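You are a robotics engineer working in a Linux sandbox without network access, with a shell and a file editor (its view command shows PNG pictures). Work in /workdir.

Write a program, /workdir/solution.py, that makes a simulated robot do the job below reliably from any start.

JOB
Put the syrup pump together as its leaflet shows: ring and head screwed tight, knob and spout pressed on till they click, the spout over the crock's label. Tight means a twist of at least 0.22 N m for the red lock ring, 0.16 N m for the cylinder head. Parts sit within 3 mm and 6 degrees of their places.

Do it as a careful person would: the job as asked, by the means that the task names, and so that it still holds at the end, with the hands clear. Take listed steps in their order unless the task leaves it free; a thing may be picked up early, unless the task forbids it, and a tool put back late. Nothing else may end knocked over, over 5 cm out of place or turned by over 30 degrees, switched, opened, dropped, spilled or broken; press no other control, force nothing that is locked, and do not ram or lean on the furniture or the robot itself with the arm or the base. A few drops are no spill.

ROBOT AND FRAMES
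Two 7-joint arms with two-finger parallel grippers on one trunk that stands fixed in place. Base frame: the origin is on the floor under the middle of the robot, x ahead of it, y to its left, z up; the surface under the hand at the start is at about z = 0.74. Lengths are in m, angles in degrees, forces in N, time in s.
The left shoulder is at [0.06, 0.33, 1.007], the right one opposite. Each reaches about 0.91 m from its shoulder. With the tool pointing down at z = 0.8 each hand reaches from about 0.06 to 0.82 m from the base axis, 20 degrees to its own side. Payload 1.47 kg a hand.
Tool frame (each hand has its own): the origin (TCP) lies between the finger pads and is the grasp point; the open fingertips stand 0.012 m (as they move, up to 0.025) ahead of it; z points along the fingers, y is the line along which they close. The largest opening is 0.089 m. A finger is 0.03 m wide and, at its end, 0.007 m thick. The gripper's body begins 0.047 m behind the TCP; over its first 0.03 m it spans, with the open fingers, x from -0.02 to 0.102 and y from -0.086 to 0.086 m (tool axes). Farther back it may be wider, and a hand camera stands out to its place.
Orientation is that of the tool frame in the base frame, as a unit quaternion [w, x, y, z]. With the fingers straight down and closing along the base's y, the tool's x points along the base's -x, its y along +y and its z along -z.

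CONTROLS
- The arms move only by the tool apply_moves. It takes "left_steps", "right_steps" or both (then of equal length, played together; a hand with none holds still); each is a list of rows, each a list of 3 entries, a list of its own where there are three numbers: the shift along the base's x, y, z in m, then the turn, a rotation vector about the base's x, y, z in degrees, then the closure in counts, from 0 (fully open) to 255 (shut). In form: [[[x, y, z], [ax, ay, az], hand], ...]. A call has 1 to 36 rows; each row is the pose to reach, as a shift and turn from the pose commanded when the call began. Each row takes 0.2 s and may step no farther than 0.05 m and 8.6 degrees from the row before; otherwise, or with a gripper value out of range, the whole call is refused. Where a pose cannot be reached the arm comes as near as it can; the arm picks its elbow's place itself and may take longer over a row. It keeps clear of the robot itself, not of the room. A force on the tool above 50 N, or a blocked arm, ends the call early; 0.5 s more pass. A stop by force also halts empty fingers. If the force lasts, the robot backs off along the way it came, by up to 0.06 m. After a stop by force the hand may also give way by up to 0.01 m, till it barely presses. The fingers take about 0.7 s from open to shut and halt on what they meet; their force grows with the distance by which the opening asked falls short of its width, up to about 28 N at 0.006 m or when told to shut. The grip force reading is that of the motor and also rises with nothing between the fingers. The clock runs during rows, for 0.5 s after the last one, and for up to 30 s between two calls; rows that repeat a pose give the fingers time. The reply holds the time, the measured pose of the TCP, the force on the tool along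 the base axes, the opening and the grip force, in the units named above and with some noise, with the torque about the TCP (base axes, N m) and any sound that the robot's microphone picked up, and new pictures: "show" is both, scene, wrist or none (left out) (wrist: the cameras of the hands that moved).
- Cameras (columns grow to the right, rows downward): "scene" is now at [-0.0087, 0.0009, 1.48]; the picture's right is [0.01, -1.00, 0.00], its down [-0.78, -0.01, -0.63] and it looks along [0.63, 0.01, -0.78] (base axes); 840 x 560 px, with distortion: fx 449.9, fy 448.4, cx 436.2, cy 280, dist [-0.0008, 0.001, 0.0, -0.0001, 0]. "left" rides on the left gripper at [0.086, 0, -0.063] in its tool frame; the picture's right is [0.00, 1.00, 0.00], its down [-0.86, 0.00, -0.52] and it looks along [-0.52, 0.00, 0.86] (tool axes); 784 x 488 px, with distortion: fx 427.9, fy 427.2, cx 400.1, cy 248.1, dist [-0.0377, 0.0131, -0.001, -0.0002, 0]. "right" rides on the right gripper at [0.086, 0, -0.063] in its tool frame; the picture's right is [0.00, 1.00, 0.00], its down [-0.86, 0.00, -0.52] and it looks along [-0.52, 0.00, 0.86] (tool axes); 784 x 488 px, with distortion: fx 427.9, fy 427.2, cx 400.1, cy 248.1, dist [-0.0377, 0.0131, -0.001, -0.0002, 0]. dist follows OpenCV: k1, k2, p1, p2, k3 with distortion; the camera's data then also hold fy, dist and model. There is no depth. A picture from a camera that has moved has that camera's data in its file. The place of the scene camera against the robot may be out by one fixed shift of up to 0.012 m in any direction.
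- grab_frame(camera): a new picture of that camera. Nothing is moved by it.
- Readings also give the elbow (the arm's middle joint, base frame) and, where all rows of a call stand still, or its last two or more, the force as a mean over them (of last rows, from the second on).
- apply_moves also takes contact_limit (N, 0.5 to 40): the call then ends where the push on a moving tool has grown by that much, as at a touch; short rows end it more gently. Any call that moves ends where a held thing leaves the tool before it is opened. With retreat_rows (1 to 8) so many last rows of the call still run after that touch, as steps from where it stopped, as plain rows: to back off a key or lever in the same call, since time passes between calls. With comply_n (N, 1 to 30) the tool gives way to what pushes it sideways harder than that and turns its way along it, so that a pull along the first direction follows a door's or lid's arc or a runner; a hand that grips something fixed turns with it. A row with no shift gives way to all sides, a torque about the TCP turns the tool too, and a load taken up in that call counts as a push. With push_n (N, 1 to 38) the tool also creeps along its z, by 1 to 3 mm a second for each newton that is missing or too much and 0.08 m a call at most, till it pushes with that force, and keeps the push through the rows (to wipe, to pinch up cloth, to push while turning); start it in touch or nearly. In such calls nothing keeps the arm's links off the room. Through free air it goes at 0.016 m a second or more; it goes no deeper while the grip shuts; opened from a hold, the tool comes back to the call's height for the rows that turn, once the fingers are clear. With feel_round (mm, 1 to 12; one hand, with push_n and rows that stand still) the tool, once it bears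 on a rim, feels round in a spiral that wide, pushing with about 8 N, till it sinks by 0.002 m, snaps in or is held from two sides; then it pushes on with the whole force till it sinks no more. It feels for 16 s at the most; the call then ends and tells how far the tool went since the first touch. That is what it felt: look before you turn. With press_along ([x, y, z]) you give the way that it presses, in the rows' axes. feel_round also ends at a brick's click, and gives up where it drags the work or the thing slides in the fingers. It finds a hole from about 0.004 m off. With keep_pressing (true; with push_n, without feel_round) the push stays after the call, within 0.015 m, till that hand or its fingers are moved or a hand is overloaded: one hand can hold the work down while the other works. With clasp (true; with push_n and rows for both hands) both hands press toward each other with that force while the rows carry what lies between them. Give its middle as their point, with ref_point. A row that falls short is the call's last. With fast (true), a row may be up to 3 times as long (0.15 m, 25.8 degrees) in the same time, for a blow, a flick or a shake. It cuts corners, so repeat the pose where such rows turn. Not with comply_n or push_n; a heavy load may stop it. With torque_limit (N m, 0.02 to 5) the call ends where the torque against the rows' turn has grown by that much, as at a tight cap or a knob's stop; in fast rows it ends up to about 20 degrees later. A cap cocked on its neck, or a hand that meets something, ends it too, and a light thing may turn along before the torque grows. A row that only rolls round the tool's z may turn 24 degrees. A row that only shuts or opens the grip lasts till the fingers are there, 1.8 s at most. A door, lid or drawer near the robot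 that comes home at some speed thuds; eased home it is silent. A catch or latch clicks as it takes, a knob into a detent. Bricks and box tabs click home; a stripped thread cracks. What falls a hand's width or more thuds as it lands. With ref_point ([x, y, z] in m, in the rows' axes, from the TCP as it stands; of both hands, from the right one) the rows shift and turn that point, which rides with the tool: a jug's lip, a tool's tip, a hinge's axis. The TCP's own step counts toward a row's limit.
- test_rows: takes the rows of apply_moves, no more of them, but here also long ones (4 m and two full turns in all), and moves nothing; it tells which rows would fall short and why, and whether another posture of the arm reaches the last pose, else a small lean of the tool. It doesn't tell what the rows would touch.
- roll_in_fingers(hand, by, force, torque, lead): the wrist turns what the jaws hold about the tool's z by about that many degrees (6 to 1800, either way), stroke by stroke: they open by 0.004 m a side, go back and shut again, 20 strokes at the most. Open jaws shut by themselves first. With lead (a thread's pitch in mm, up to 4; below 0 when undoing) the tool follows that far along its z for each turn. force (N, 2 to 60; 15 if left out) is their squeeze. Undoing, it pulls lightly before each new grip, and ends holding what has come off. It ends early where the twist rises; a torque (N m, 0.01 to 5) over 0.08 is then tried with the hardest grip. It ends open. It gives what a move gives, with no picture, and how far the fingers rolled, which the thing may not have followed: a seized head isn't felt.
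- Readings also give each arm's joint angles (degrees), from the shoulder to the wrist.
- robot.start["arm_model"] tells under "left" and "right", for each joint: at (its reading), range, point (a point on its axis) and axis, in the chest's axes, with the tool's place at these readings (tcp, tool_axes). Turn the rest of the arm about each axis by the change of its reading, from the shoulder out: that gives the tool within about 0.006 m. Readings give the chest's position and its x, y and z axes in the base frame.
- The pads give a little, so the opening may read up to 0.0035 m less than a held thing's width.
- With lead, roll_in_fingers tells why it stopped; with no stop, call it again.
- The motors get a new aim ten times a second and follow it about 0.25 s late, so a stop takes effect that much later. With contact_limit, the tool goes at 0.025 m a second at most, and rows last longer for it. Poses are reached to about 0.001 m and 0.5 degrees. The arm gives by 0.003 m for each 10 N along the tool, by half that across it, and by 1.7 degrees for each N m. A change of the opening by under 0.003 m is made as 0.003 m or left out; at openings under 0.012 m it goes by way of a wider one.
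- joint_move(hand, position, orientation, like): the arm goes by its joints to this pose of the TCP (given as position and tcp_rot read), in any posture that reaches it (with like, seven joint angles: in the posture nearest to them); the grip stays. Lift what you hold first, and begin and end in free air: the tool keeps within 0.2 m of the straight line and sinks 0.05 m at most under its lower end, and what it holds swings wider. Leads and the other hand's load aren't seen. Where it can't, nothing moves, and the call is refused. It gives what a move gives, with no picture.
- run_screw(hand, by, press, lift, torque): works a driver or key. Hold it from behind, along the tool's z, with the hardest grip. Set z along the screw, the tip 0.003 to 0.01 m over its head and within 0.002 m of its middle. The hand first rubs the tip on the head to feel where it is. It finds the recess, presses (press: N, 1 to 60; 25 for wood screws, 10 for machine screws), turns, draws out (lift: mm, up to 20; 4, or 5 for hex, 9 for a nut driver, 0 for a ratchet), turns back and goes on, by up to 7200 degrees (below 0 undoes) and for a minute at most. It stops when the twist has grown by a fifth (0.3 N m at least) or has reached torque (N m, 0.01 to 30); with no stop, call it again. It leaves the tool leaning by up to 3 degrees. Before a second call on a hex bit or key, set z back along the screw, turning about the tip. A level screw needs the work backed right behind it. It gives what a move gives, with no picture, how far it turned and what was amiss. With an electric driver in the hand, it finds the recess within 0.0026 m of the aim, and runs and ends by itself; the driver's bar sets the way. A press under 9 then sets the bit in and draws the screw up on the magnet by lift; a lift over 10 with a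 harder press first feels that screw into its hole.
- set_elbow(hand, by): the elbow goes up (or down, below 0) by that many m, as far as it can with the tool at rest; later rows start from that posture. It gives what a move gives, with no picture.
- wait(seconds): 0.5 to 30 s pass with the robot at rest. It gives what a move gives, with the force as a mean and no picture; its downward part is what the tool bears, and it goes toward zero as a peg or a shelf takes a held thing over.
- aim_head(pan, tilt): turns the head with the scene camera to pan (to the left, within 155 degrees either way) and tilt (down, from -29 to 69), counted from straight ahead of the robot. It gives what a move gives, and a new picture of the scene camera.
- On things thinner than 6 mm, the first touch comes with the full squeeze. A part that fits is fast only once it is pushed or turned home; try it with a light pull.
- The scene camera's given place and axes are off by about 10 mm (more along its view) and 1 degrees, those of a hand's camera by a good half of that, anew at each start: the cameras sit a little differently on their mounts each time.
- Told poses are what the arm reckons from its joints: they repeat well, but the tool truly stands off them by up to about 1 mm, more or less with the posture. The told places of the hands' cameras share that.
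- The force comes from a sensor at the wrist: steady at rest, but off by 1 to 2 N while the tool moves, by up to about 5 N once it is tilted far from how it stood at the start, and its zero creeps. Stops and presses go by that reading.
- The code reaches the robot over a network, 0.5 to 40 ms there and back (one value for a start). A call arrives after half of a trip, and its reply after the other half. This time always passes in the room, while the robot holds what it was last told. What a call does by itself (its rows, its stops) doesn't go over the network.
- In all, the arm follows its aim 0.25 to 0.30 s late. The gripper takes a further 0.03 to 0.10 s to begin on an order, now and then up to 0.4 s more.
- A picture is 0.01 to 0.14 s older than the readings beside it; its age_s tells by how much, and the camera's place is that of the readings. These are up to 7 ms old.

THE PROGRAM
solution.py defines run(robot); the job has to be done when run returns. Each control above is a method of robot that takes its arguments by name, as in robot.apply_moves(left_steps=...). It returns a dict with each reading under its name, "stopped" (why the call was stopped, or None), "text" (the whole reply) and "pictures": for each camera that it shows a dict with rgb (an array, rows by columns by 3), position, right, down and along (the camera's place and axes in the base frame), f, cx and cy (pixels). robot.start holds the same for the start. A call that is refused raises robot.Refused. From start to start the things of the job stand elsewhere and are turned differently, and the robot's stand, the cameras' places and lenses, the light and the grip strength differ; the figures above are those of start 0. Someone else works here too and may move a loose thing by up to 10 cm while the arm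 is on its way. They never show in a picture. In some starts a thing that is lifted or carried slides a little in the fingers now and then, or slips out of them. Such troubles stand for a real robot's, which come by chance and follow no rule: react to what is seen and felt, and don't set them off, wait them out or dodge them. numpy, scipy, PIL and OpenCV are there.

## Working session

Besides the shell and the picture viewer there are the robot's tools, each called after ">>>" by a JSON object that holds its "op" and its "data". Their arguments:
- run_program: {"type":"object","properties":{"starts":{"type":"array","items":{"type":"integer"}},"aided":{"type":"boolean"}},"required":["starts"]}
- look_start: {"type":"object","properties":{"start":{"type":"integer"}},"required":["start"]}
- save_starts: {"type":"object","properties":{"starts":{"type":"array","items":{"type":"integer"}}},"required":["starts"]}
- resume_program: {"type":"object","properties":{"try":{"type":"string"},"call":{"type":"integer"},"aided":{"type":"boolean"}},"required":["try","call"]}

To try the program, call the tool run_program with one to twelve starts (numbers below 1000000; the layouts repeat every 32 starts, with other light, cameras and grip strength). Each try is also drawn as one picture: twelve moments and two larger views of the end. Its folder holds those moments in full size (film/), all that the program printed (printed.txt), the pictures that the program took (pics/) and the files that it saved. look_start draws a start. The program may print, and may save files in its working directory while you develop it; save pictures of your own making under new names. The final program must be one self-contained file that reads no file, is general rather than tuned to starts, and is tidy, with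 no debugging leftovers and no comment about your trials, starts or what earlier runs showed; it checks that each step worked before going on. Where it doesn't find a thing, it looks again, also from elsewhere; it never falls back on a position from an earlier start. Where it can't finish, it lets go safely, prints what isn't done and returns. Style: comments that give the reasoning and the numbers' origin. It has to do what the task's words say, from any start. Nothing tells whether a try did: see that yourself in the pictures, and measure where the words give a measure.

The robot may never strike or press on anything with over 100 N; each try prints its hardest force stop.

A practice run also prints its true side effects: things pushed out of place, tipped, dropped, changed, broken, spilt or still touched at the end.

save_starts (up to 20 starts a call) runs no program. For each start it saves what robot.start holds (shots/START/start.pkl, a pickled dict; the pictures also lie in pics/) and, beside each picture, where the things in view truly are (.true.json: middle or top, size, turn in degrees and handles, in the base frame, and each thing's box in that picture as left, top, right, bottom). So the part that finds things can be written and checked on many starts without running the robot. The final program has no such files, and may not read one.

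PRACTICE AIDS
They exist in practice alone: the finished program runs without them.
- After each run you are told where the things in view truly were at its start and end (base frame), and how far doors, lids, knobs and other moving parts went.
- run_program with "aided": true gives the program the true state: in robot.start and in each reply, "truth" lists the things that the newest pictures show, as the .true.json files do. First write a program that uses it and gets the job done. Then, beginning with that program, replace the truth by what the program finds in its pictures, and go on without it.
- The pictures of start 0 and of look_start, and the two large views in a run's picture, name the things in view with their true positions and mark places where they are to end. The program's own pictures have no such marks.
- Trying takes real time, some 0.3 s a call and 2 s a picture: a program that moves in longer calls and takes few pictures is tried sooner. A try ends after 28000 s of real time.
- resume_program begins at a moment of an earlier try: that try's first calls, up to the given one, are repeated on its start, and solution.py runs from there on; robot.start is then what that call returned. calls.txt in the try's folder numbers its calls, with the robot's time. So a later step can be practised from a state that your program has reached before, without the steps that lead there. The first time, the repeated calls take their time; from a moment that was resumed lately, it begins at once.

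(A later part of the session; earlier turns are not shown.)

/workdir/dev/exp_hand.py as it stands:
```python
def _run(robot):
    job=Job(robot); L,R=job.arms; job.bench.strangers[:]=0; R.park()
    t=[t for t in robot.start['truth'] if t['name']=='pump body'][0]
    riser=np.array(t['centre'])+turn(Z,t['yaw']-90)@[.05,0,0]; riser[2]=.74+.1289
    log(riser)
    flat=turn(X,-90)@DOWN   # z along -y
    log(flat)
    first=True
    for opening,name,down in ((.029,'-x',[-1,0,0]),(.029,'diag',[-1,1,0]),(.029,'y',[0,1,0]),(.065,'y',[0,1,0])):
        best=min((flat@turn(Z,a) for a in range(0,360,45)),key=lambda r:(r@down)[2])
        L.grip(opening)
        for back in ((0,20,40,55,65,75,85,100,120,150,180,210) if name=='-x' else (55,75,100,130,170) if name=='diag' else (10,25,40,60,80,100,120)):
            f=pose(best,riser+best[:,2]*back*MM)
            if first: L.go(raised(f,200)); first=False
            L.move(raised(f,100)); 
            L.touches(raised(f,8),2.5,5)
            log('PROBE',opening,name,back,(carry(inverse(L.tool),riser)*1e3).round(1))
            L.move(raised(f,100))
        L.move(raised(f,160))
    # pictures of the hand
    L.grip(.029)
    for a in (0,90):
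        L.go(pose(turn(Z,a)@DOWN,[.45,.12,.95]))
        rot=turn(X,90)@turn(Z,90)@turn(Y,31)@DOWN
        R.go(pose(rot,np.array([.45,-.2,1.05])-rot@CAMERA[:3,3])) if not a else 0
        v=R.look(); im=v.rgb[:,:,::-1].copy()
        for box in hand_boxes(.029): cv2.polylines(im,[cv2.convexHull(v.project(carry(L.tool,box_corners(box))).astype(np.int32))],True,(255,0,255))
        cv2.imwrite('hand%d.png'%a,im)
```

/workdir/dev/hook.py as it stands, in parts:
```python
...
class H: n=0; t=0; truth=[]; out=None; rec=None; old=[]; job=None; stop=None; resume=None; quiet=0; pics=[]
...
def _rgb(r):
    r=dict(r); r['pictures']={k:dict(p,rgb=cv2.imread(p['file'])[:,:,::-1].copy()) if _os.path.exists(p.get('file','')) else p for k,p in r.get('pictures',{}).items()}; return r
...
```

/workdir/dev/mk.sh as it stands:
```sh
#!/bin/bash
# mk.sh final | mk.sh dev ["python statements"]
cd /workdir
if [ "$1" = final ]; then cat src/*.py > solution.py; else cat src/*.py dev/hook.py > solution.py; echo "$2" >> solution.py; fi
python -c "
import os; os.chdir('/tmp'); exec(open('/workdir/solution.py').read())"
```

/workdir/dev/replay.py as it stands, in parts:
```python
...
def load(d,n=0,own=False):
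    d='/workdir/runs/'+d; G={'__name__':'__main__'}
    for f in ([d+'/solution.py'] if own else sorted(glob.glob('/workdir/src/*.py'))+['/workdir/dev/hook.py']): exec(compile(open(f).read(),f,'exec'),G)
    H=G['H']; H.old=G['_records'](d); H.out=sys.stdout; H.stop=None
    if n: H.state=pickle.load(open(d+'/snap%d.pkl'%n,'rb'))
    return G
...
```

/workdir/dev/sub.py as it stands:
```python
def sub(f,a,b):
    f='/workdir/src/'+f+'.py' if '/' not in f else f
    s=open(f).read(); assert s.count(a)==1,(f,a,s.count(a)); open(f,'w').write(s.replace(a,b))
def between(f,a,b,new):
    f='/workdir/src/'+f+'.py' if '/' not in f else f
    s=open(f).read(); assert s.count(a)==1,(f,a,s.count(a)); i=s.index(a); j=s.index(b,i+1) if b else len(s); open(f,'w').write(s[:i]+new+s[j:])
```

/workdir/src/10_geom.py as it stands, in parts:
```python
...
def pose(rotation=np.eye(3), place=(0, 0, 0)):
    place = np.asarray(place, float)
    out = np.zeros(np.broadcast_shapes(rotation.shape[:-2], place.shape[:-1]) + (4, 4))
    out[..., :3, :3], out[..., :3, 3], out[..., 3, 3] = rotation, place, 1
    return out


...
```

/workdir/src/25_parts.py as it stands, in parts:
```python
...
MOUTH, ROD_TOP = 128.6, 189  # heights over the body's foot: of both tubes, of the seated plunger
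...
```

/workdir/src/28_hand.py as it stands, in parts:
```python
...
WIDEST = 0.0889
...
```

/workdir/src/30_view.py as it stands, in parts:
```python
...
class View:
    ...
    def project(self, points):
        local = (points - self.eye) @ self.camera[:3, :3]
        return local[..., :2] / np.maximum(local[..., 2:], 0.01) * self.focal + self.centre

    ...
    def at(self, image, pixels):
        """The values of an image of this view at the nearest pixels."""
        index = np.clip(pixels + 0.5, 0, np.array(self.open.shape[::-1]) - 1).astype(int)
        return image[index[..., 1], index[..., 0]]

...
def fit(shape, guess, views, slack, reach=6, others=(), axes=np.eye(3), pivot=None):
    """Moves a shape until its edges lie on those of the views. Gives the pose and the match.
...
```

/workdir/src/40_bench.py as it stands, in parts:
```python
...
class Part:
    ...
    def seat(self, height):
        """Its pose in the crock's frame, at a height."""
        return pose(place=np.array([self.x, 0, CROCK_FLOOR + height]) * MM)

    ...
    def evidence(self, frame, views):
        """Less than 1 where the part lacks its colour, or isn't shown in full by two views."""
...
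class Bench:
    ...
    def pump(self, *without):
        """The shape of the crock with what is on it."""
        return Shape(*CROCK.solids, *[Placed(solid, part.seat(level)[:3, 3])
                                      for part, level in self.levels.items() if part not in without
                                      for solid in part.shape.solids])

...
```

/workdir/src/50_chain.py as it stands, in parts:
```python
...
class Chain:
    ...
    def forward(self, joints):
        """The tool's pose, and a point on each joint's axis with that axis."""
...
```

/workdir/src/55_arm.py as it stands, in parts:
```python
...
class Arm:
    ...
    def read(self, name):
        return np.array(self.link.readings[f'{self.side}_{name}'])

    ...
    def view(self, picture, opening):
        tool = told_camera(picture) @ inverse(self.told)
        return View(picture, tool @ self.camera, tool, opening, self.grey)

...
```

>>> {"op": "run_program", "data": {"starts": [9], "aided": true}}

```text
start 9: the program ran to its end; ended at 86 s after 47 calls; force stops 0; side effects: sp body is still touched; picture: runs/024_start9/film.png
truly, at the start (base frame, m): syrup crock middle [0.57, 0.073, 0.79], turned -84.0 degrees; pump body middle [0.602, 0.207, 0.804], turned -89.0 degrees; crock cover middle [0.66, 0.352, 0.748], turned -92.0 degrees; large valve ball middle [0.682, -0.098, 0.757], turned -150.0 degrees; small valve ball middle [0.718, -0.122, 0.754], turned -36.0 degrees; pump spring middle [0.71, 0.099, 0.775], turned -177.0 degrees; plunger middle [0.61, -0.119, 0.795], turned -107.0 degrees; portion collar middle [0.432, -0.213, 0.746], turned -39.0 degrees; portion collar middle [0.442, -0.006, 0.746], turned -160.0 degrees; red lock ring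 middle [0.423, 0.191, 0.746], turned 9.0 degrees; cylinder head middle [0.411, 0.108, 0.748], turned 5.0 degrees; pump knob middle [0.505, -0.16, 0.761], turned 38.0 degrees; pump spout middle [0.592, -0.191, 0.775], turned -92.0 degrees; crumb pan middle [0.45, -0.4, 0.749], turned -90.0 degrees; black roller middle [0.625, -0.305, 0.765], turned -90.0 degrees; drying board middle [0.617, -0.127, 0.754], turned -92.0 degrees
truly, at the end (base frame, m): syrup crock middle [0.57, 0.073, 0.79], turned -84.0 degrees; pump body middle [0.611, 0.204, 0.804], turned -89.0 degrees; crock cover middle [0.66, 0.352, 0.748], turned -92.0 degrees; large valve ball middle [0.682, -0.098, 0.757], turned -150.0 degrees; small valve ball middle [0.718, -0.122, 0.754], turned -36.0 degrees; pump spring middle [0.71, 0.099, 0.775], turned -177.0 degrees; plunger middle [0.61, -0.119, 0.795], turned -107.0 degrees; portion collar middle [0.432, -0.213, 0.746], turned -39.0 degrees; portion collar middle [0.442, -0.006, 0.746], turned -160.0 degrees; red lock ring middle [0.423, 0.191, 0.746], turned 9.0 degrees; cylinder head middle [0.411, 0.108, 0.748], turned 5.0 degrees; pump knob middle [0.505, -0.16, 0.761], turned 38.0 degrees; pump spout middle [0.592, -0.191, 0.775], turned -92.0 degrees; drying board middle [0.617, -0.127, 0.754], turned -92.0 degrees; syrup pump leaflet middle [0.889, -0.035, 0.873], turned -85.0 degrees; black roller middle [0.625, -0.305, 0.765], turned -90.0 degrees
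CRASH lution.py", line 1267, in act
    raise Trouble(stopped)
<run_path>.Trouble: stopped in row 18 (left hand): the arm was blocked (hand on something outside); the commanded pose is now the measured one
```

```bash
cd /workdir && grep -E "PROBE|STOP|SHORT" runs/024_start9/log.txt; python - <<'E'
import sys
sys.path.insert(0,'/workdir/dev'); import replay
G=replay.load('024_start9'); r=G['H'].old[-1][2]; print(r['left_position'],r['left_tcp_rot'],r['left_contact_force'])
E
head -5 runs/024_start9/log.txt
```

```text
5 15s/1 PROBE 0.029 -x 0 [-8.2 -0.4 -0.2]
8 22s/1 PROBE 0.029 -x 20 [ -7.4  -0.  -19.8]
12 29s/1 PROBE 0.029 -x 40 [-18.7  -0.  -40.1]
16 36s/1 PROBE 0.029 -x 55 [-22.6   0.5 -55.8]
20 43s/1 PROBE 0.029 -x 65 [-24.3   0.2 -65. ]
24 49s/1 PROBE 0.029 -x 75 [-55.5  -0.5 -75.1]
28 55s/1 PROBE 0.029 -x 85 [-55.3  -0.4 -85. ]
32 61s/1 PROBE 0.029 -x 100 [-55.4   0.2 -99. ]
36 67s/1 PROBE 0.029 -x 120 [ -55.4    0.3 -119.9]
40 74s/1 PROBE 0.029 -x 150 [ -37.7    0.4 -150.2]
44 80s/1 PROBE 0.029 -x 180 [ -38.3    0.2 -179.8]
47 86s/1    STOP stopped in row 18 (left hand): the arm was blocked (hand on something outside); the commanded pose is now the measured one
[0.5568, -0.006, 0.9079] [0.494, 0.489, -0.507, 0.51] [-0.9, 0.2, -2.9]
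1 5s/1 [0.552 0.206 0.869]
1 5s/1 [[-1.  0.  0.]
 [ 0.  0. -1.]
 [ 0. -1. -0.]]
5 15s/1     touches _run False [-0.4 -0.2  0.2] [-1.2  0.5 -2.8]
```

```bash
cd /workdir && python - <<'E'
exec(open('dev/sub.py').read())
f='/workdir/dev/exp_hand.py'
sub(f,"((.029,'-x',[-1,0,0]),(.029,'diag',[-1,1,0]),","((.029,'-x',[-1,0,0]),(.029,'diag',[-1,-1,0]),(.029,'diag',[-1,1,0]),")
sub(f,"(0,20,40,55,65,75,85,100,120,150,180,210)","(68,71,130,140)")
sub(f,"(55,75,100,130,170)","(60,85,110,150)")
sub(f,"(10,25,40,60,80,100,120)","(0,15,30,45,60,80,100,120,150)")
E
dev/mk.sh dev "$(cat dev/exp_hand.py)"
```

```text
(no output)
```

>>> {"op": "run_program", "data": {"starts": [9], "aided": true}}

```text
start 9: the program ran to its end; ended at 66 s after 36 calls; force stops 1, the hardest at 50 N; side effects: sp body is still touched; picture: runs/025_start9/film.png
truly, at the start (base frame, m): syrup crock middle [0.57, 0.073, 0.79], turned -84.0 degrees; pump body middle [0.602, 0.207, 0.804], turned -89.0 degrees; crock cover middle [0.66, 0.352, 0.748], turned -92.0 degrees; large valve ball middle [0.682, -0.098, 0.757], turned -150.0 degrees; small valve ball middle [0.718, -0.122, 0.754], turned -36.0 degrees; pump spring middle [0.71, 0.099, 0.775], turned -177.0 degrees; plunger middle [0.61, -0.119, 0.795], turned -107.0 degrees; portion collar middle [0.432, -0.213, 0.746], turned -39.0 degrees; portion collar middle [0.442, -0.006, 0.746], turned -160.0 degrees; red lock ring middle [0.423, 0.191, 0.746], turned 9.0 degrees; cylinder head middle [0.411, 0.108, 0.748], turned 5.0 degrees; pump knob middle [0.505, -0.16, 0.761], turned 38.0 degrees; pump spout middle [0.592, -0.191, 0.775], turned -92.0 degrees; crumb pan middle [0.45, -0.4, 0.749], turned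 -90.0 degrees; black roller middle [0.625, -0.305, 0.765], turned -90.0 degrees; drying board middle [0.617, -0.127, 0.754], turned -92.0 degrees
truly, at the end (base frame, m): syrup crock middle [0.57, 0.073, 0.79], turned -84.0 degrees; pump body middle [0.602, 0.207, 0.804], turned -89.0 degrees; crock cover middle [0.66, 0.352, 0.748], turned -92.0 degrees; large valve ball middle [0.682, -0.098, 0.757], turned -150.0 degrees; small valve ball middle [0.718, -0.122, 0.754], turned -36.0 degrees; pump spring middle [0.71, 0.099, 0.775], turned -177.0 degrees; plunger middle [0.61, -0.119, 0.795], turned -107.0 degrees; portion collar middle [0.432, -0.213, 0.746], turned -39.0 degrees; portion collar middle [0.442, -0.006, 0.746], turned -160.0 degrees; red lock ring middle [0.423, 0.191, 0.746], turned 9.0 degrees; cylinder head middle [0.411, 0.108, 0.748], turned 5.0 degrees; pump knob middle [0.505, -0.16, 0.761], turned 38.0 degrees; pump spout middle [0.592, -0.191, 0.775], turned -92.0 degrees; drying board middle [0.617, -0.127, 0.754], turned -92.0 degrees; syrup pump leaflet middle [0.889, -0.035, 0.873], turned -85.0 degrees; brass thumb nut middle [0.43, -0.542, 0.748], turned -90.0 degrees
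CRASH e Trouble(stopped)
<run_path>.Trouble: stopped in row 14 (left hand): the force on the tool passed its limit at 50 N (the readings are from after the stop); the commanded pose is now the measured one
```

```bash
cd /workdir && grep -E "PROBE|STOP|SHORT|Error|Trouble" runs/025_start9/log.txt | cut -d' ' -f3-; python -c "
import cv2,numpy as np
cv2.imwrite('dev/a.png',np.hstack([cv2.imread('runs/025_start9/hand%d.png'%a) for a in (0,90)]))"
```

```text
PROBE 0.029 -x 68 [-24.7  -0.3 -68.4]
PROBE 0.029 -x 71 [-25.4  -0.1 -71.6]
PROBE 0.029 -x 130 [ -36.     0.3 -130. ]
PROBE 0.029 -x 140 [ -37.8   -2.2 -140.4]
PROBE 0.029 diag 60 [-27.7 -26.7 -59.4]
PROBE 0.029 diag 85 [-30.1 -29.2 -84.8]
PROBE 0.029 diag 110 [ -30.5  -29.6 -110.6]
   STOP stopped in row 14 (left hand): the force on the tool passed its limit at 50 N (the readings are from after the stop); the commanded pose is now the me
  raise Trouble(stopped)
in row 14 (left hand): the force on the tool passed its limit at 50 N (the readings are from after the stop); the commanded pose is now the measured one[ WARN:0@0.005] global loadsave.cpp:275 findDecoder imread_('runs/025_start9/hand0.png'): can't open/read file: check file path/integrity
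[ WARN:0@0.005] global loadsave.cpp:275 findDecoder imread_('runs/025_start9/hand90.png'): can't open/read file: check file path/integrity
Traceback (most recent call last):
  File "<string>", line 3, in <module>
    cv2.imwrite('dev/a.png',np.hstack([cv2.imread('runs/025_start9/hand%d.png'%a) for a in (0,90)]))
    ~~~~~~~~~~~^^^^^^^^^^^^^^^^^^^^^^^^^^^^^^^^^^^^^^^^^^^^^^^^^^^^^^^^^^^^^^^^^^^^^^^^^^^^^^^^^^^^^
cv2.error: OpenCV(4.12.0) :-1: error: (-5:Bad argument) in function 'imwrite'
> Overload resolution failed:
>  - img data type = object is not supported
>  - Expected Ptr<cv::UMat> for argument 'img'
```

```bash
cd /workdir && python - <<'E'
import sys
sys.path.insert(0,'/workdir/dev'); import replay
G=replay.load('025_start9')
for k,kw,r in G['H'].old[-9:]: print(k,len(kw['left_steps']),[round(x,3) for x in kw['left_steps'][-1][0]],kw.get('contact_limit'),r['time_s'],r['left_position'],r['left_contact_force'],r['left_torque'],(r['stopped'] or '')[:60])
print(r['left_joint angles'])
E
```

```text
apply_moves 19 [-0.0, -0.0, -0.092] 2.5 53.5 [0.5524, 0.1213, 0.9109] [-0.8, 0.5, -2.1] [-0.29, 0.04, 0.19] stopped in row 14 (left hand): the force on the tool changed
apply_moves 12 [-0.0, -0.0, -0.018] 2.5 54.7 [0.5526, 0.1212, 0.9106] [-1.2, 0.4, -2.7] [-0.35, 0.05, 0.22] stopped in row 3 (left hand): the force on the tool changed 
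apply_moves 3 [-0.001, -0.0, 0.058] None 55.8 [0.5511, 0.1214, 0.9693] [-1.3, 0.3, -2.9] [-0.38, 0.04, 0.24] 
apply_moves 2 [0.001, -0.025, -0.0] None 56.8 [0.5521, 0.096, 0.9682] [-0.9, 0.5, -3.0] [-0.38, 0.05, 0.19] 
apply_moves 19 [-0.0, 0.0, -0.091] 2.5 60.1 [0.5527, 0.0956, 0.9112] [-1.1, 0.5, -2.7] [-0.35, 0.05, 0.23] stopped in row 14 (left hand): the force on the tool changed
apply_moves 12 [-0.0, 0.0, -0.018] 2.5 61.1 [0.5525, 0.0955, 0.9112] [-1.1, 0.2, -2.0] [-0.26, 0.04, 0.22] stopped in row 3 (left hand): the force on the tool changed 
apply_moves 3 [-0.0, 0.001, 0.058] None 62.3 [0.5511, 0.0962, 0.9687] [-1.2, 0.3, -2.6] [-0.33, 0.05, 0.22] 
apply_moves 2 [0.001, -0.04, 0.0] None 63.2 [0.5527, 0.0564, 0.9692] [-1.1, 0.5, -3.0] [-0.37, 0.05, 0.22] 
apply_moves 19 [-0.001, -0.0, -0.092] 2.5 66.5 [0.552, 0.0559, 0.9095] [-1.1, 0.4, -2.6] [-0.32, 0.05, 0.22] stopped in row 14 (left hand): the force on the tool passed 
[-7.0, 34.0, 11.9, 114.5, 89.0, 82.9, -102.8]
```

```bash
cd /workdir && python - <<'E'
exec(open('dev/sub.py').read())
f='/workdir/dev/exp_hand.py'
sub(f,"((.029,'-x',[-1,0,0]),(.029,'diag',[-1,-1,0]),(.029,'diag',[-1,1,0]),","(")
sub(f,"(0,15,30,45,60,80,100,120,150)","(0,15,30,45,60,80,100,120)")
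E
dev/mk.sh dev "$(cat dev/exp_hand.py)"
```

```text
(no output)
```

>>> {"op": "run_program", "data": {"starts": [9], "aided": true}}

```text
start 9: the program ran to its end; ended at 126 s after 81 calls; force stops 0; side effects: none; picture: runs/026_start9/film.png
truly, at the start (base frame, m): syrup crock middle [0.57, 0.073, 0.79], turned -84.0 degrees; pump body middle [0.602, 0.207, 0.804], turned -89.0 degrees; crock cover middle [0.66, 0.352, 0.748], turned -92.0 degrees; large valve ball middle [0.682, -0.098, 0.757], turned -150.0 degrees; small valve ball middle [0.718, -0.122, 0.754], turned -36.0 degrees; pump spring middle [0.71, 0.099, 0.775], turned -177.0 degrees; plunger middle [0.61, -0.119, 0.795], turned -107.0 degrees; portion collar middle [0.432, -0.213, 0.746], turned -39.0 degrees; portion collar middle [0.442, -0.006, 0.746], turned -160.0 degrees; red lock ring middle [0.423, 0.191, 0.746], turned 9.0 degrees; cylinder head middle [0.411, 0.108, 0.748], turned 5.0 degrees; pump knob middle [0.505, -0.16, 0.761], turned 38.0 degrees; pump spout middle [0.592, -0.191, 0.775], turned -92.0 degrees; crumb pan middle [0.45, -0.4, 0.749], turned -90.0 degrees; black roller middle [0.625, -0.305, 0.765], turned -90.0 degrees; drying board middle [0.617, -0.127, 0.754], turned -92.0 degrees
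truly, at the end (base frame, m): syrup crock middle [0.57, 0.073, 0.79], turned -84.0 degrees; pump body middle [0.605, 0.199, 0.804], turned -85.0 degrees; crock cover middle [0.66, 0.352, 0.748], turned -92.0 degrees; large valve ball middle [0.682, -0.098, 0.757], turned -150.0 degrees; small valve ball middle [0.718, -0.122, 0.754], turned -36.0 degrees; pump spring middle [0.71, 0.099, 0.775], turned -177.0 degrees; plunger middle [0.61, -0.119, 0.795], turned -107.0 degrees; portion collar middle [0.432, -0.213, 0.746], turned -39.0 degrees; portion collar middle [0.442, -0.006, 0.746], turned -160.0 degrees; red lock ring middle [0.423, 0.191, 0.746], turned 9.0 degrees; cylinder head middle [0.411, 0.108, 0.748], turned 5.0 degrees; pump knob middle [0.505, -0.16, 0.761], turned 38.0 degrees; pump spout middle [0.592, -0.191, 0.775], turned -92.0 degrees; drying board middle [0.617, -0.127, 0.754], turned -92.0 degrees; black roller middle [0.625, -0.305, 0.765], turned -90.0 degrees
```

```bash
cd /workdir && grep -E "PROBE|STOP|SHORT|Error|Trouble" runs/026_start9/log.txt | cut -d' ' -f3-; python -c "
import cv2,numpy as np
cv2.imwrite('dev/a.png',np.hstack([cv2.imread('runs/026_start9/hand%d.png'%a) for a in (0,90)]))" 2>&1 | tail -1
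```

```text
PROBE 0.029 y 0 [-0.5 29.  -0.3]
PROBE 0.029 y 15 [  0.8  36.2 -15.1]
PROBE 0.029 y 30 [  0.3  42.  -30.1]
PROBE 0.029 y 45 [ -0.3  65.2 -45.1]
PROBE 0.029 y 60 [  0.7  64.3 -59.3]
PROBE 0.029 y 80 [ -0.5  59.  -80. ]
PROBE 0.029 y 100 [   0.3   50.8 -100.3]
PROBE 0.029 y 120 [   0.1   48.7 -120.2]
PROBE 0.065 y 0 [-0.3 46.9  0.3]
PROBE 0.065 y 15 [ -0.5  47.  -15.3]
PROBE 0.065 y 30 [  0.3  53.2 -29.2]
PROBE 0.065 y 45 [  0.6  67.3 -45.1]
PROBE 0.065 y 60 [ -0.4  79.1 -59.8]
PROBE 0.065 y 80 [ -0.1  79.4 -79.4]
PROBE 0.065 y 100 [  -0.1   57.7 -100.8]
PROBE 0.065 y 120 [  -0.8   48.7 -119.9]
```

View /workdir/dev/a.png

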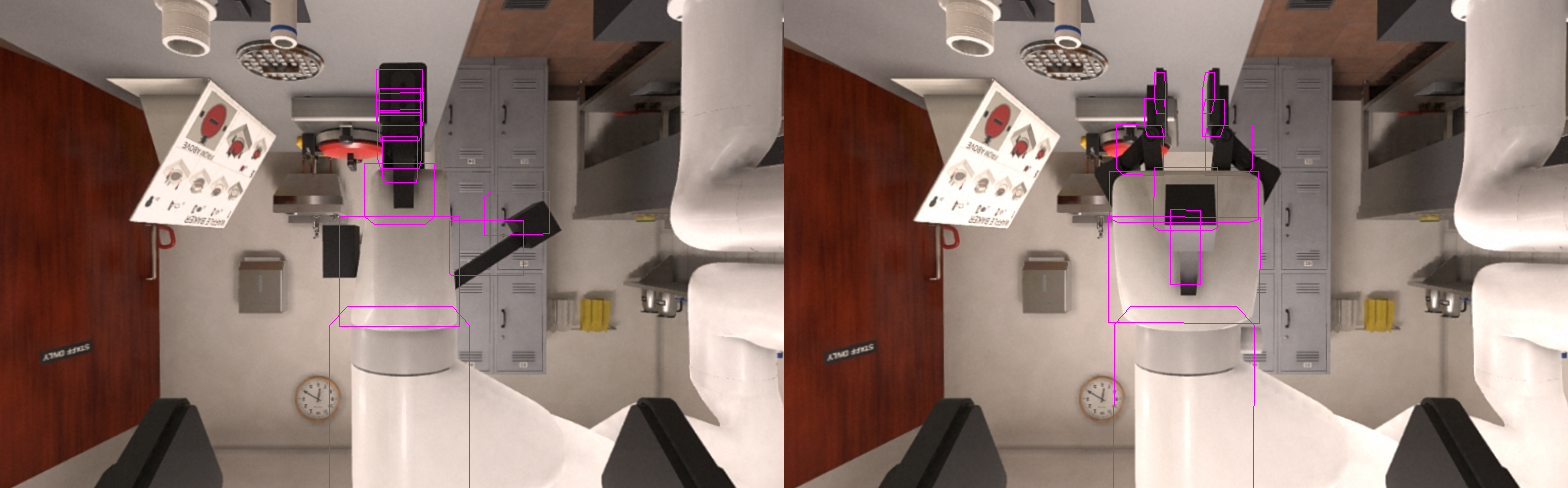

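```bash
cd /workdir && export OMP_NUM_THREADS=1; python - <<'E'
import sys
sys.path.insert(0,'/workdir/dev'); import replay
G,j=replay.at('023_start19',362); globals().update(G)
i=[i for i,x in enumerate(H.old) if isinstance(x[2],str)][0]
r=H.old[i-1][2]; print(r['left_position'],r['left_joint angles'],r['right_position']); kw=H.old[i][1]; print(kw)
ch=j.arms[0].chain; print(ch.low,ch.high)
print(ch.forward(np.linspace(r['left_joint angles'],kw['like'],8))[0][:,:3,3])
print(sum(k=='joint_move' for k,_,_ in H.old))
for n,(k,kw,r) in enumerate(H.old):
    if k=='joint_move' and not isinstance(r,str) and n<400:
        s=kw['hand']; p=[x[2] for x in H.old[:n] if not isinstance(x[2],str) and s+'_joint angles' in x[2]][-1]
        print(n,np.round(p[s+'_joint angles']),np.round(kw['like']),np.abs(np.subtract(r[s+'_joint angles'],kw['like'])).max().round())
E
```

```text
[0.7065, 0.0376, 1.0595] [35.1, 38.6, -5.2, 55.3, -23.8, 72.4, -114.3] [0.3001, -0.5002, 1.0799]
{'hand': 'left', 'position': [0.6309595776618365, 0.16192091307294149, 1.06], 'orientation': [0.04891089395148749, 0.6093588904968725, 0.7497551290706318, -0.2532917556052053], 'like': [2.537339730991065, 35.79047745812143, 4.133055770597764, 55.019222795618504, 25.536407976377383, 100.21873236049645, 110.09994221278708]}
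[-175. -116. -175.   -3. -175.  -95. -175.] [175. 118. 175. 181. 175. 178. 175.]
[[0.706 0.038 1.059]
 [0.699 0.069 1.045]
 [0.69  0.094 1.034]
 [0.678 0.114 1.028]
 [0.666 0.13  1.027]
 [0.653 0.142 1.032]
 [0.642 0.152 1.043]
 [0.631 0.162 1.06 ]]
57
1 [  61.  -23.  -22.  119.   -8.   82. -138.] [-35. -36.  -0. 130.   0.  86.  85.] 1.0
3 [  62.  -20.  -38.  109.  -12.   88. -154.] [ -38.  -19.   -3.  119.   34.   90. -138.] 1.0
9 [ -35.  -20.   -5.  119.   33.   89. -138.] [ -27.   31.    4.   55.   27.  106. -108.] 2.0
23 [ 11.  34.  13.  54.  22.  81. -70.] [ 42. -24.  -4. 130.  19.  42. -68.] 0.0
29 [ 41. -24.  -3. 130.  19.  43. -68.] [   6.  -38.   -6.  137.   30.   66. -103.] 2.0
35 [   8.  -38.   -7.  137.   28.   66. -102.] [-35. -35.   0. 124.  -0.  90.  85.] 1.0
38 [-35. -35.  -0. 124.  -0.  90.  85.] [ -38.  -20.   -3.  119.   34.   90. -138.] 3.0
44 [ -36.  -20.   -4.  119.   33.   89. -138.] [ -27.   31.    4.   55.   27.  106. -108.] 1.0
58 [ 10.  34.  14.  56.  22.  80. -70.] [ 42. -24.  -4. 130.  19.  42. -68.] 1.0
64 [ 41. -24.  -3. 131.  19.  42. -68.] [   6.  -38.   -6.  137.   30.   66. -103.] 1.0
70 [   8.  -38.   -7.  137.   29.   66. -102.] [-35. -35.  -0. 124.   0.  90.  85.] 0.0
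72 [-36. -36.   0. 130.   0.  86.  84.] [  32.  -18.    0.  121.   -2.   72. -143.] 1.0
78 [  33.  -17.   -1.  129.   -3.   64. -143.] [  7.  33.  -0.  65.  -0.  82. 119.] 1.0
101 [  9.  29.   1.  71. -16.  74.  74.] [ 26.   3.  -1. 118. -49.  54. 117.] 0.0
104 [ 25.   3.  -0. 118. -49.  54. 117.] [ 12.  17.  -0.  93.  -2.  50. -19.] 2.0
152 [ 20.  18.  -7. 100.  18.  56.  51.] [ -8.   5.  -0. 133.  -0.  43. -31.] 7.0
166 [-10.   3.   2. 132.  -0.  44. -90.] [ 21.  10.   0. 102.   0.  68. -26.] 2.0
193 [ 20.  17.   3.  99.  -1.  65. -24.] [ 24.  -8.   0. 136.  -0.  52.  -9.] 4.0
208 [ 22. -12.   2. 131.   0.  61.  52.] [22. 24. -0. 83. -0. 73. 81.] 1.0
325 [24. 26. -4. 86.  2. 68. 78.] [-35. -36.   0. 130.  -0.  86.  85.] 0.0
327 [-36. -36.   0. 130.   0.  86.  84.] [25. 28. -0. 89. -0. 63. 99.] 0.0
342 [26. 31. -2. 93.  2. 56. 99.] [  43.   40.    0.   58.    0.   82. -103.] 3.0
363 [ 24.  36.   9.  76.  28.  70. -99.] [-35. -36.  -0. 130.   0.  86.  85.] 2.0
365 [-35. -36.  -0. 130.   0.  86.  85.] [  32.   47.   -3.   61.  -12.   65. -116.] 2.0
```

```bash
cd /workdir && export OMP_NUM_THREADS=1; cat > dev/inside.py <<'E'
import sys,glob,pickle,io
sys.path.insert(0,'/workdir/dev'); import replay
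ims=[]
for r in sys.argv[1:]:
    snaps={}
    for f in glob.glob('/workdir/runs/%s/snap*.pkl'%r):
        s=pickle.load(open(f,'rb')); snaps[s['k']]=s['n']
    for k in (5,6,7):
        if k+1 not in snaps: continue
        G,j=replay.at(r,snaps[k+1]); globals().update(G); part=j.bench.parts[k-2]
        R=[x for x in H.old if not isinstance(x[2],str)][:snaps[k+1]+1]
        rep=[x for x in R if x[0]=='grab_frame'][-1][2]; v=j.arm.view(_rgb(rep)['pictures'][j.arm.side],WIDEST)
        f=j.crock.pose@part.seat(part.home); m=v.project((j.crock.pose@part.seat(MOUTH))[:3,3]); k=2.2
        A=np.array([[k,0,130-k*m[0]],[0,k,130-k*m[1]]]); ims.append(cv2.warpAffine(v.rgb,A,(260,260))[:,:,::-1])
        print(r,part.name,part.evidence(f,[v]),fit(part.sketch or part.shape,f,[v],(1,1,1,1,1,1),2,[(j.bench.pump(part),j.crock.pose)])[1])
while len(ims)%6: ims.append(0*ims[0])
cv2.imwrite('/workdir/dev/a.png',np.vstack([np.hstack(ims[i:i+6]) for i in range(0,len(ims),6)]))
E
python dev/inside.py 023_start0 023_start19 023_start9
```

```text
320 0s/1     fit <module> m0.47 [0. 0. 0.] [-0.   0.2 -0.2]
023_start0 small ball 1 0.47335116642338854
358 0s/1     fit <module> m0.43 [0. 0. 0.] [-0.2  0.7 -0.1]
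023_start0 large ball 0.41463414634146345 0.42747769571995653
394 0s/2     fit <module> m0.49 [ 1.1 -1.2  0. ] [ 0.8 -0.7  0.5]
023_start0 spring 0.9822222222222223 0.4872547085259801
362 0s/3     fit <module> m0.25 [-0. -0.  0.] [ 0.1 -1.2  0. ]
023_start19 small ball 1 0.25269117883459763
439 0s/3     fit <module> m0.35 [ 0. -0. -0.] [ 0.1  0.3 -0.1]
023_start19 large ball 0.5902439024390245 0.35266781709651335
478 0s/5     fit <module> m0.42 [-0.6  1.7  0. ] [ 0.6 -1.6  0.4]
023_start19 spring 1 0.4168755186729608
313 0s/5     fit <module> m0.47 [ 0.  0. -0.] [-0.2  0.8  0.1]
023_start9 small ball 1 0.47051601945734506
460 0s/6     fit <module> m0.00 [0. 0. 0.] [0. 0. 0.]
023_start9 large ball 0.0 0
```

View /workdir/dev/a.png

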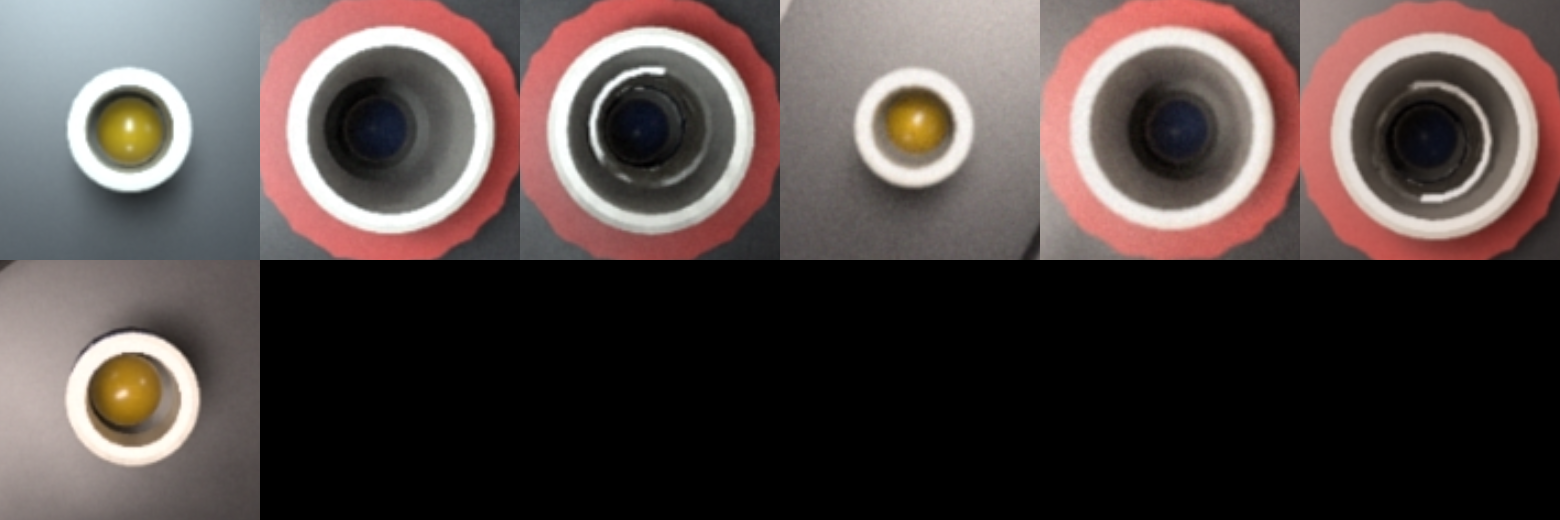

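```bash
cd /workdir && wc -l src/*.py && cat src/00_head.py src/10_geom.py src/28_hand.py && cat dev/mk.sh
```

```text
   13 src/00_head.py
   96 src/10_geom.py
  229 src/20_shapes.py
   68 src/25_parts.py
   45 src/28_hand.py
  259 src/30_view.py
  119 src/35_search.py
  280 src/40_bench.py
   79 src/50_chain.py
  245 src/55_arm.py
  108 src/60_grasp.py
  473 src/70_job.py
 2014 total
"""Puts the syrup pump together, in the order of its leaflet."""
from copy import copy
from dataclasses import dataclass
from functools import cached_property, lru_cache
from itertools import product

import cv2
import numpy as np
from numpy.lib.stride_tricks import sliding_window_view
from scipy import ndimage
from scipy.spatial import ConvexHull
from scipy.spatial.transform import Rotation

# ---------------------------------------------------------------------------------------------
# Poses (4 x 4 matrices; lengths in m, angles in degrees)
# ---------------------------------------------------------------------------------------------

MM = 0.001
X, Y, Z = np.eye(3)
DOWN = np.diag([-1.0, 1.0, -1.0])  # fingers straight down, the camera on the robot's side


def norm(v):
    return np.linalg.norm(v, axis=-1)


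def unit(v):
    v = np.asarray(v, float)
    return v / np.maximum(norm(v), 1e-12)[..., None]


def turn(axis, degrees):
    """Rotation matrix (one for each angle, if several are given) about an axis."""
    return Rotation.from_rotvec(np.multiply.outer(np.radians(degrees), axis)).as_matrix()


def turn_vector(rotation):
    return Rotation.from_matrix(rotation).as_rotvec(degrees=True)


def turn_onto(a, b):
    """The shortest rotation that takes direction a to direction b."""
    return Rotation.align_vectors([unit(b)], [unit(a)])[0].as_matrix()


def angle_between(a, b):
    return np.degrees(np.arccos(np.clip(np.sum(unit(a) * unit(b), -1), -1, 1)))


def wrapped(degrees):
    return (degrees + 180) % 360 - 180


def pose(rotation=np.eye(3), place=(0, 0, 0)):
    place = np.asarray(place, float)
    out = np.zeros(np.broadcast_shapes(rotation.shape[:-2], place.shape[:-1]) + (4, 4))
    out[..., :3, :3], out[..., :3, 3], out[..., 3, 3] = rotation, place, 1
    return out


def inverse(frame):
    return np.linalg.inv(frame)


def carry(frame, points):
    """Points given in a frame (or in each of several), seen from the frame's parent."""
    points = np.asarray(points, float)
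    place = frame[..., :3, 3] if points.ndim == 1 else frame[..., None, :3, 3]
    return points @ np.swapaxes(frame[..., :3, :3], -1, -2) + place


def shifted(frame, by):
    return pose(frame[..., :3, :3], frame[..., :3, 3] + by)


def raised(frame, millimetres):
    return shifted(frame, np.multiply.outer(millimetres, MM * Z))


def turned(frame, rotation, about):
    """A frame turned about a point, both given in its parent."""
    return pose(rotation, about - rotation @ about) @ frame


def swing(start, end):
    """The turn from one frame to another, as a vector in degrees."""
    return turn_vector(end[..., :3, :3] @ np.swapaxes(start[..., :3, :3], -1, -2))


def near(frame, other, distance, degrees):
    return (norm((frame - other)[..., :3, 3]) < distance) & (norm(swing(frame, other)) < degrees)


def line(start, end, step):
    """Poses on the straight way to another, at most a step and 8 degrees (one row) apart."""
    shift, by = (end - start)[:3, 3], swing(start, end)
    shares = np.linspace(0, 1, int(max(norm(shift) / step, norm(by) / 8)) + 2)[1:]
    return pose(turn(by, shares) @ start[:3, :3], start[:3, 3] + np.outer(shares, shift))


def heading(frame):
    """How far a frame's x axis is turned about the vertical."""
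    return np.degrees(np.arctan2(frame[..., 1, 0], frame[..., 0, 0]))


def lean(frame):
    return angle_between(frame[..., :3, 2], Z)


# ---------------------------------------------------------------------------------------------
# The hand, in its tool frame (figures from the robot's description)
# ---------------------------------------------------------------------------------------------

WIDEST = 0.0889
GAPE = 10  # mm that the fingers stand wider than a part that they take or leave
CAMERA = pose(turn(Y, -31) @ turn(Z, 90), [0.086, 0, -0.063])  # its nominal place


def fingertip(opening):
    """How far the fingertips stand ahead of the TCP: they swing on 55 mm links."""
    return np.sqrt(0.055 ** 2 - (opening / 2 - 0.009) ** 2) - 0.030


def finger_boxes(opening):
    """Both fingers as boxes (low, high): the thin end, the thicker shank and the knuckle."""
    one = np.array([[[-16, 0, -19], [16, 7, 0]], [[-16, 0, -37], [16, 14, -19]],
                    [[-14, 2, -68], [14, 34, -37]]]) * MM + [0, opening / 2, fingertip(opening)]
    return np.vstack([one, np.sort(one * [1, -1, 1], axis=1)])


def hand_boxes(opening):
    """The fingers, the palm, the body behind it, the camera and the wrist's housing."""
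    rest = [[[-22, -52, -80], [22, 52, -47]], [[-38, -50, -150], [38, 50, -80]],
            [[66, -16, -90], [106, 16, -60]], [[38, -8, -120], [90, 8, -80]],
            [[-45, -45, -290], [45, 45, -150]]]
    return np.vstack([finger_boxes(opening), np.array(rest) * MM])


def box_corners(box):
    return np.stack(np.meshgrid(*box.T), -1).reshape(-1, 3)


@lru_cache(16)
def hand_points(*openings):
    """Points on the hand's skin at these openings (mm), closer together toward the fingertips."""
    points = []
    for low, high in np.vstack([hand_boxes(opening * MM) for opening in openings]):
        step = np.interp(-high[2], [0, 0.08], [7 * MM, 18 * MM])
        grid = np.stack(np.meshgrid(*[np.linspace(a, b, int((b - a) / step) + 2)
                                      for a, b in zip(low, high)]), -1).reshape(-1, 3)
        points.append(grid[np.any((grid == low) | (grid == high), 1)])
    return np.unique(np.vstack(points), axis=0)


#!/bin/bash
# mk.sh final | mk.sh dev ["python statements"]
cd /workdir
if [ "$1" = final ]; then cat src/*.py > solution.py; else cat src/*.py dev/hook.py > solution.py; echo "$2" >> solution.py; fi
python -c "
import os; os.chdir('/tmp'); exec(open('/workdir/solution.py').read())"
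```

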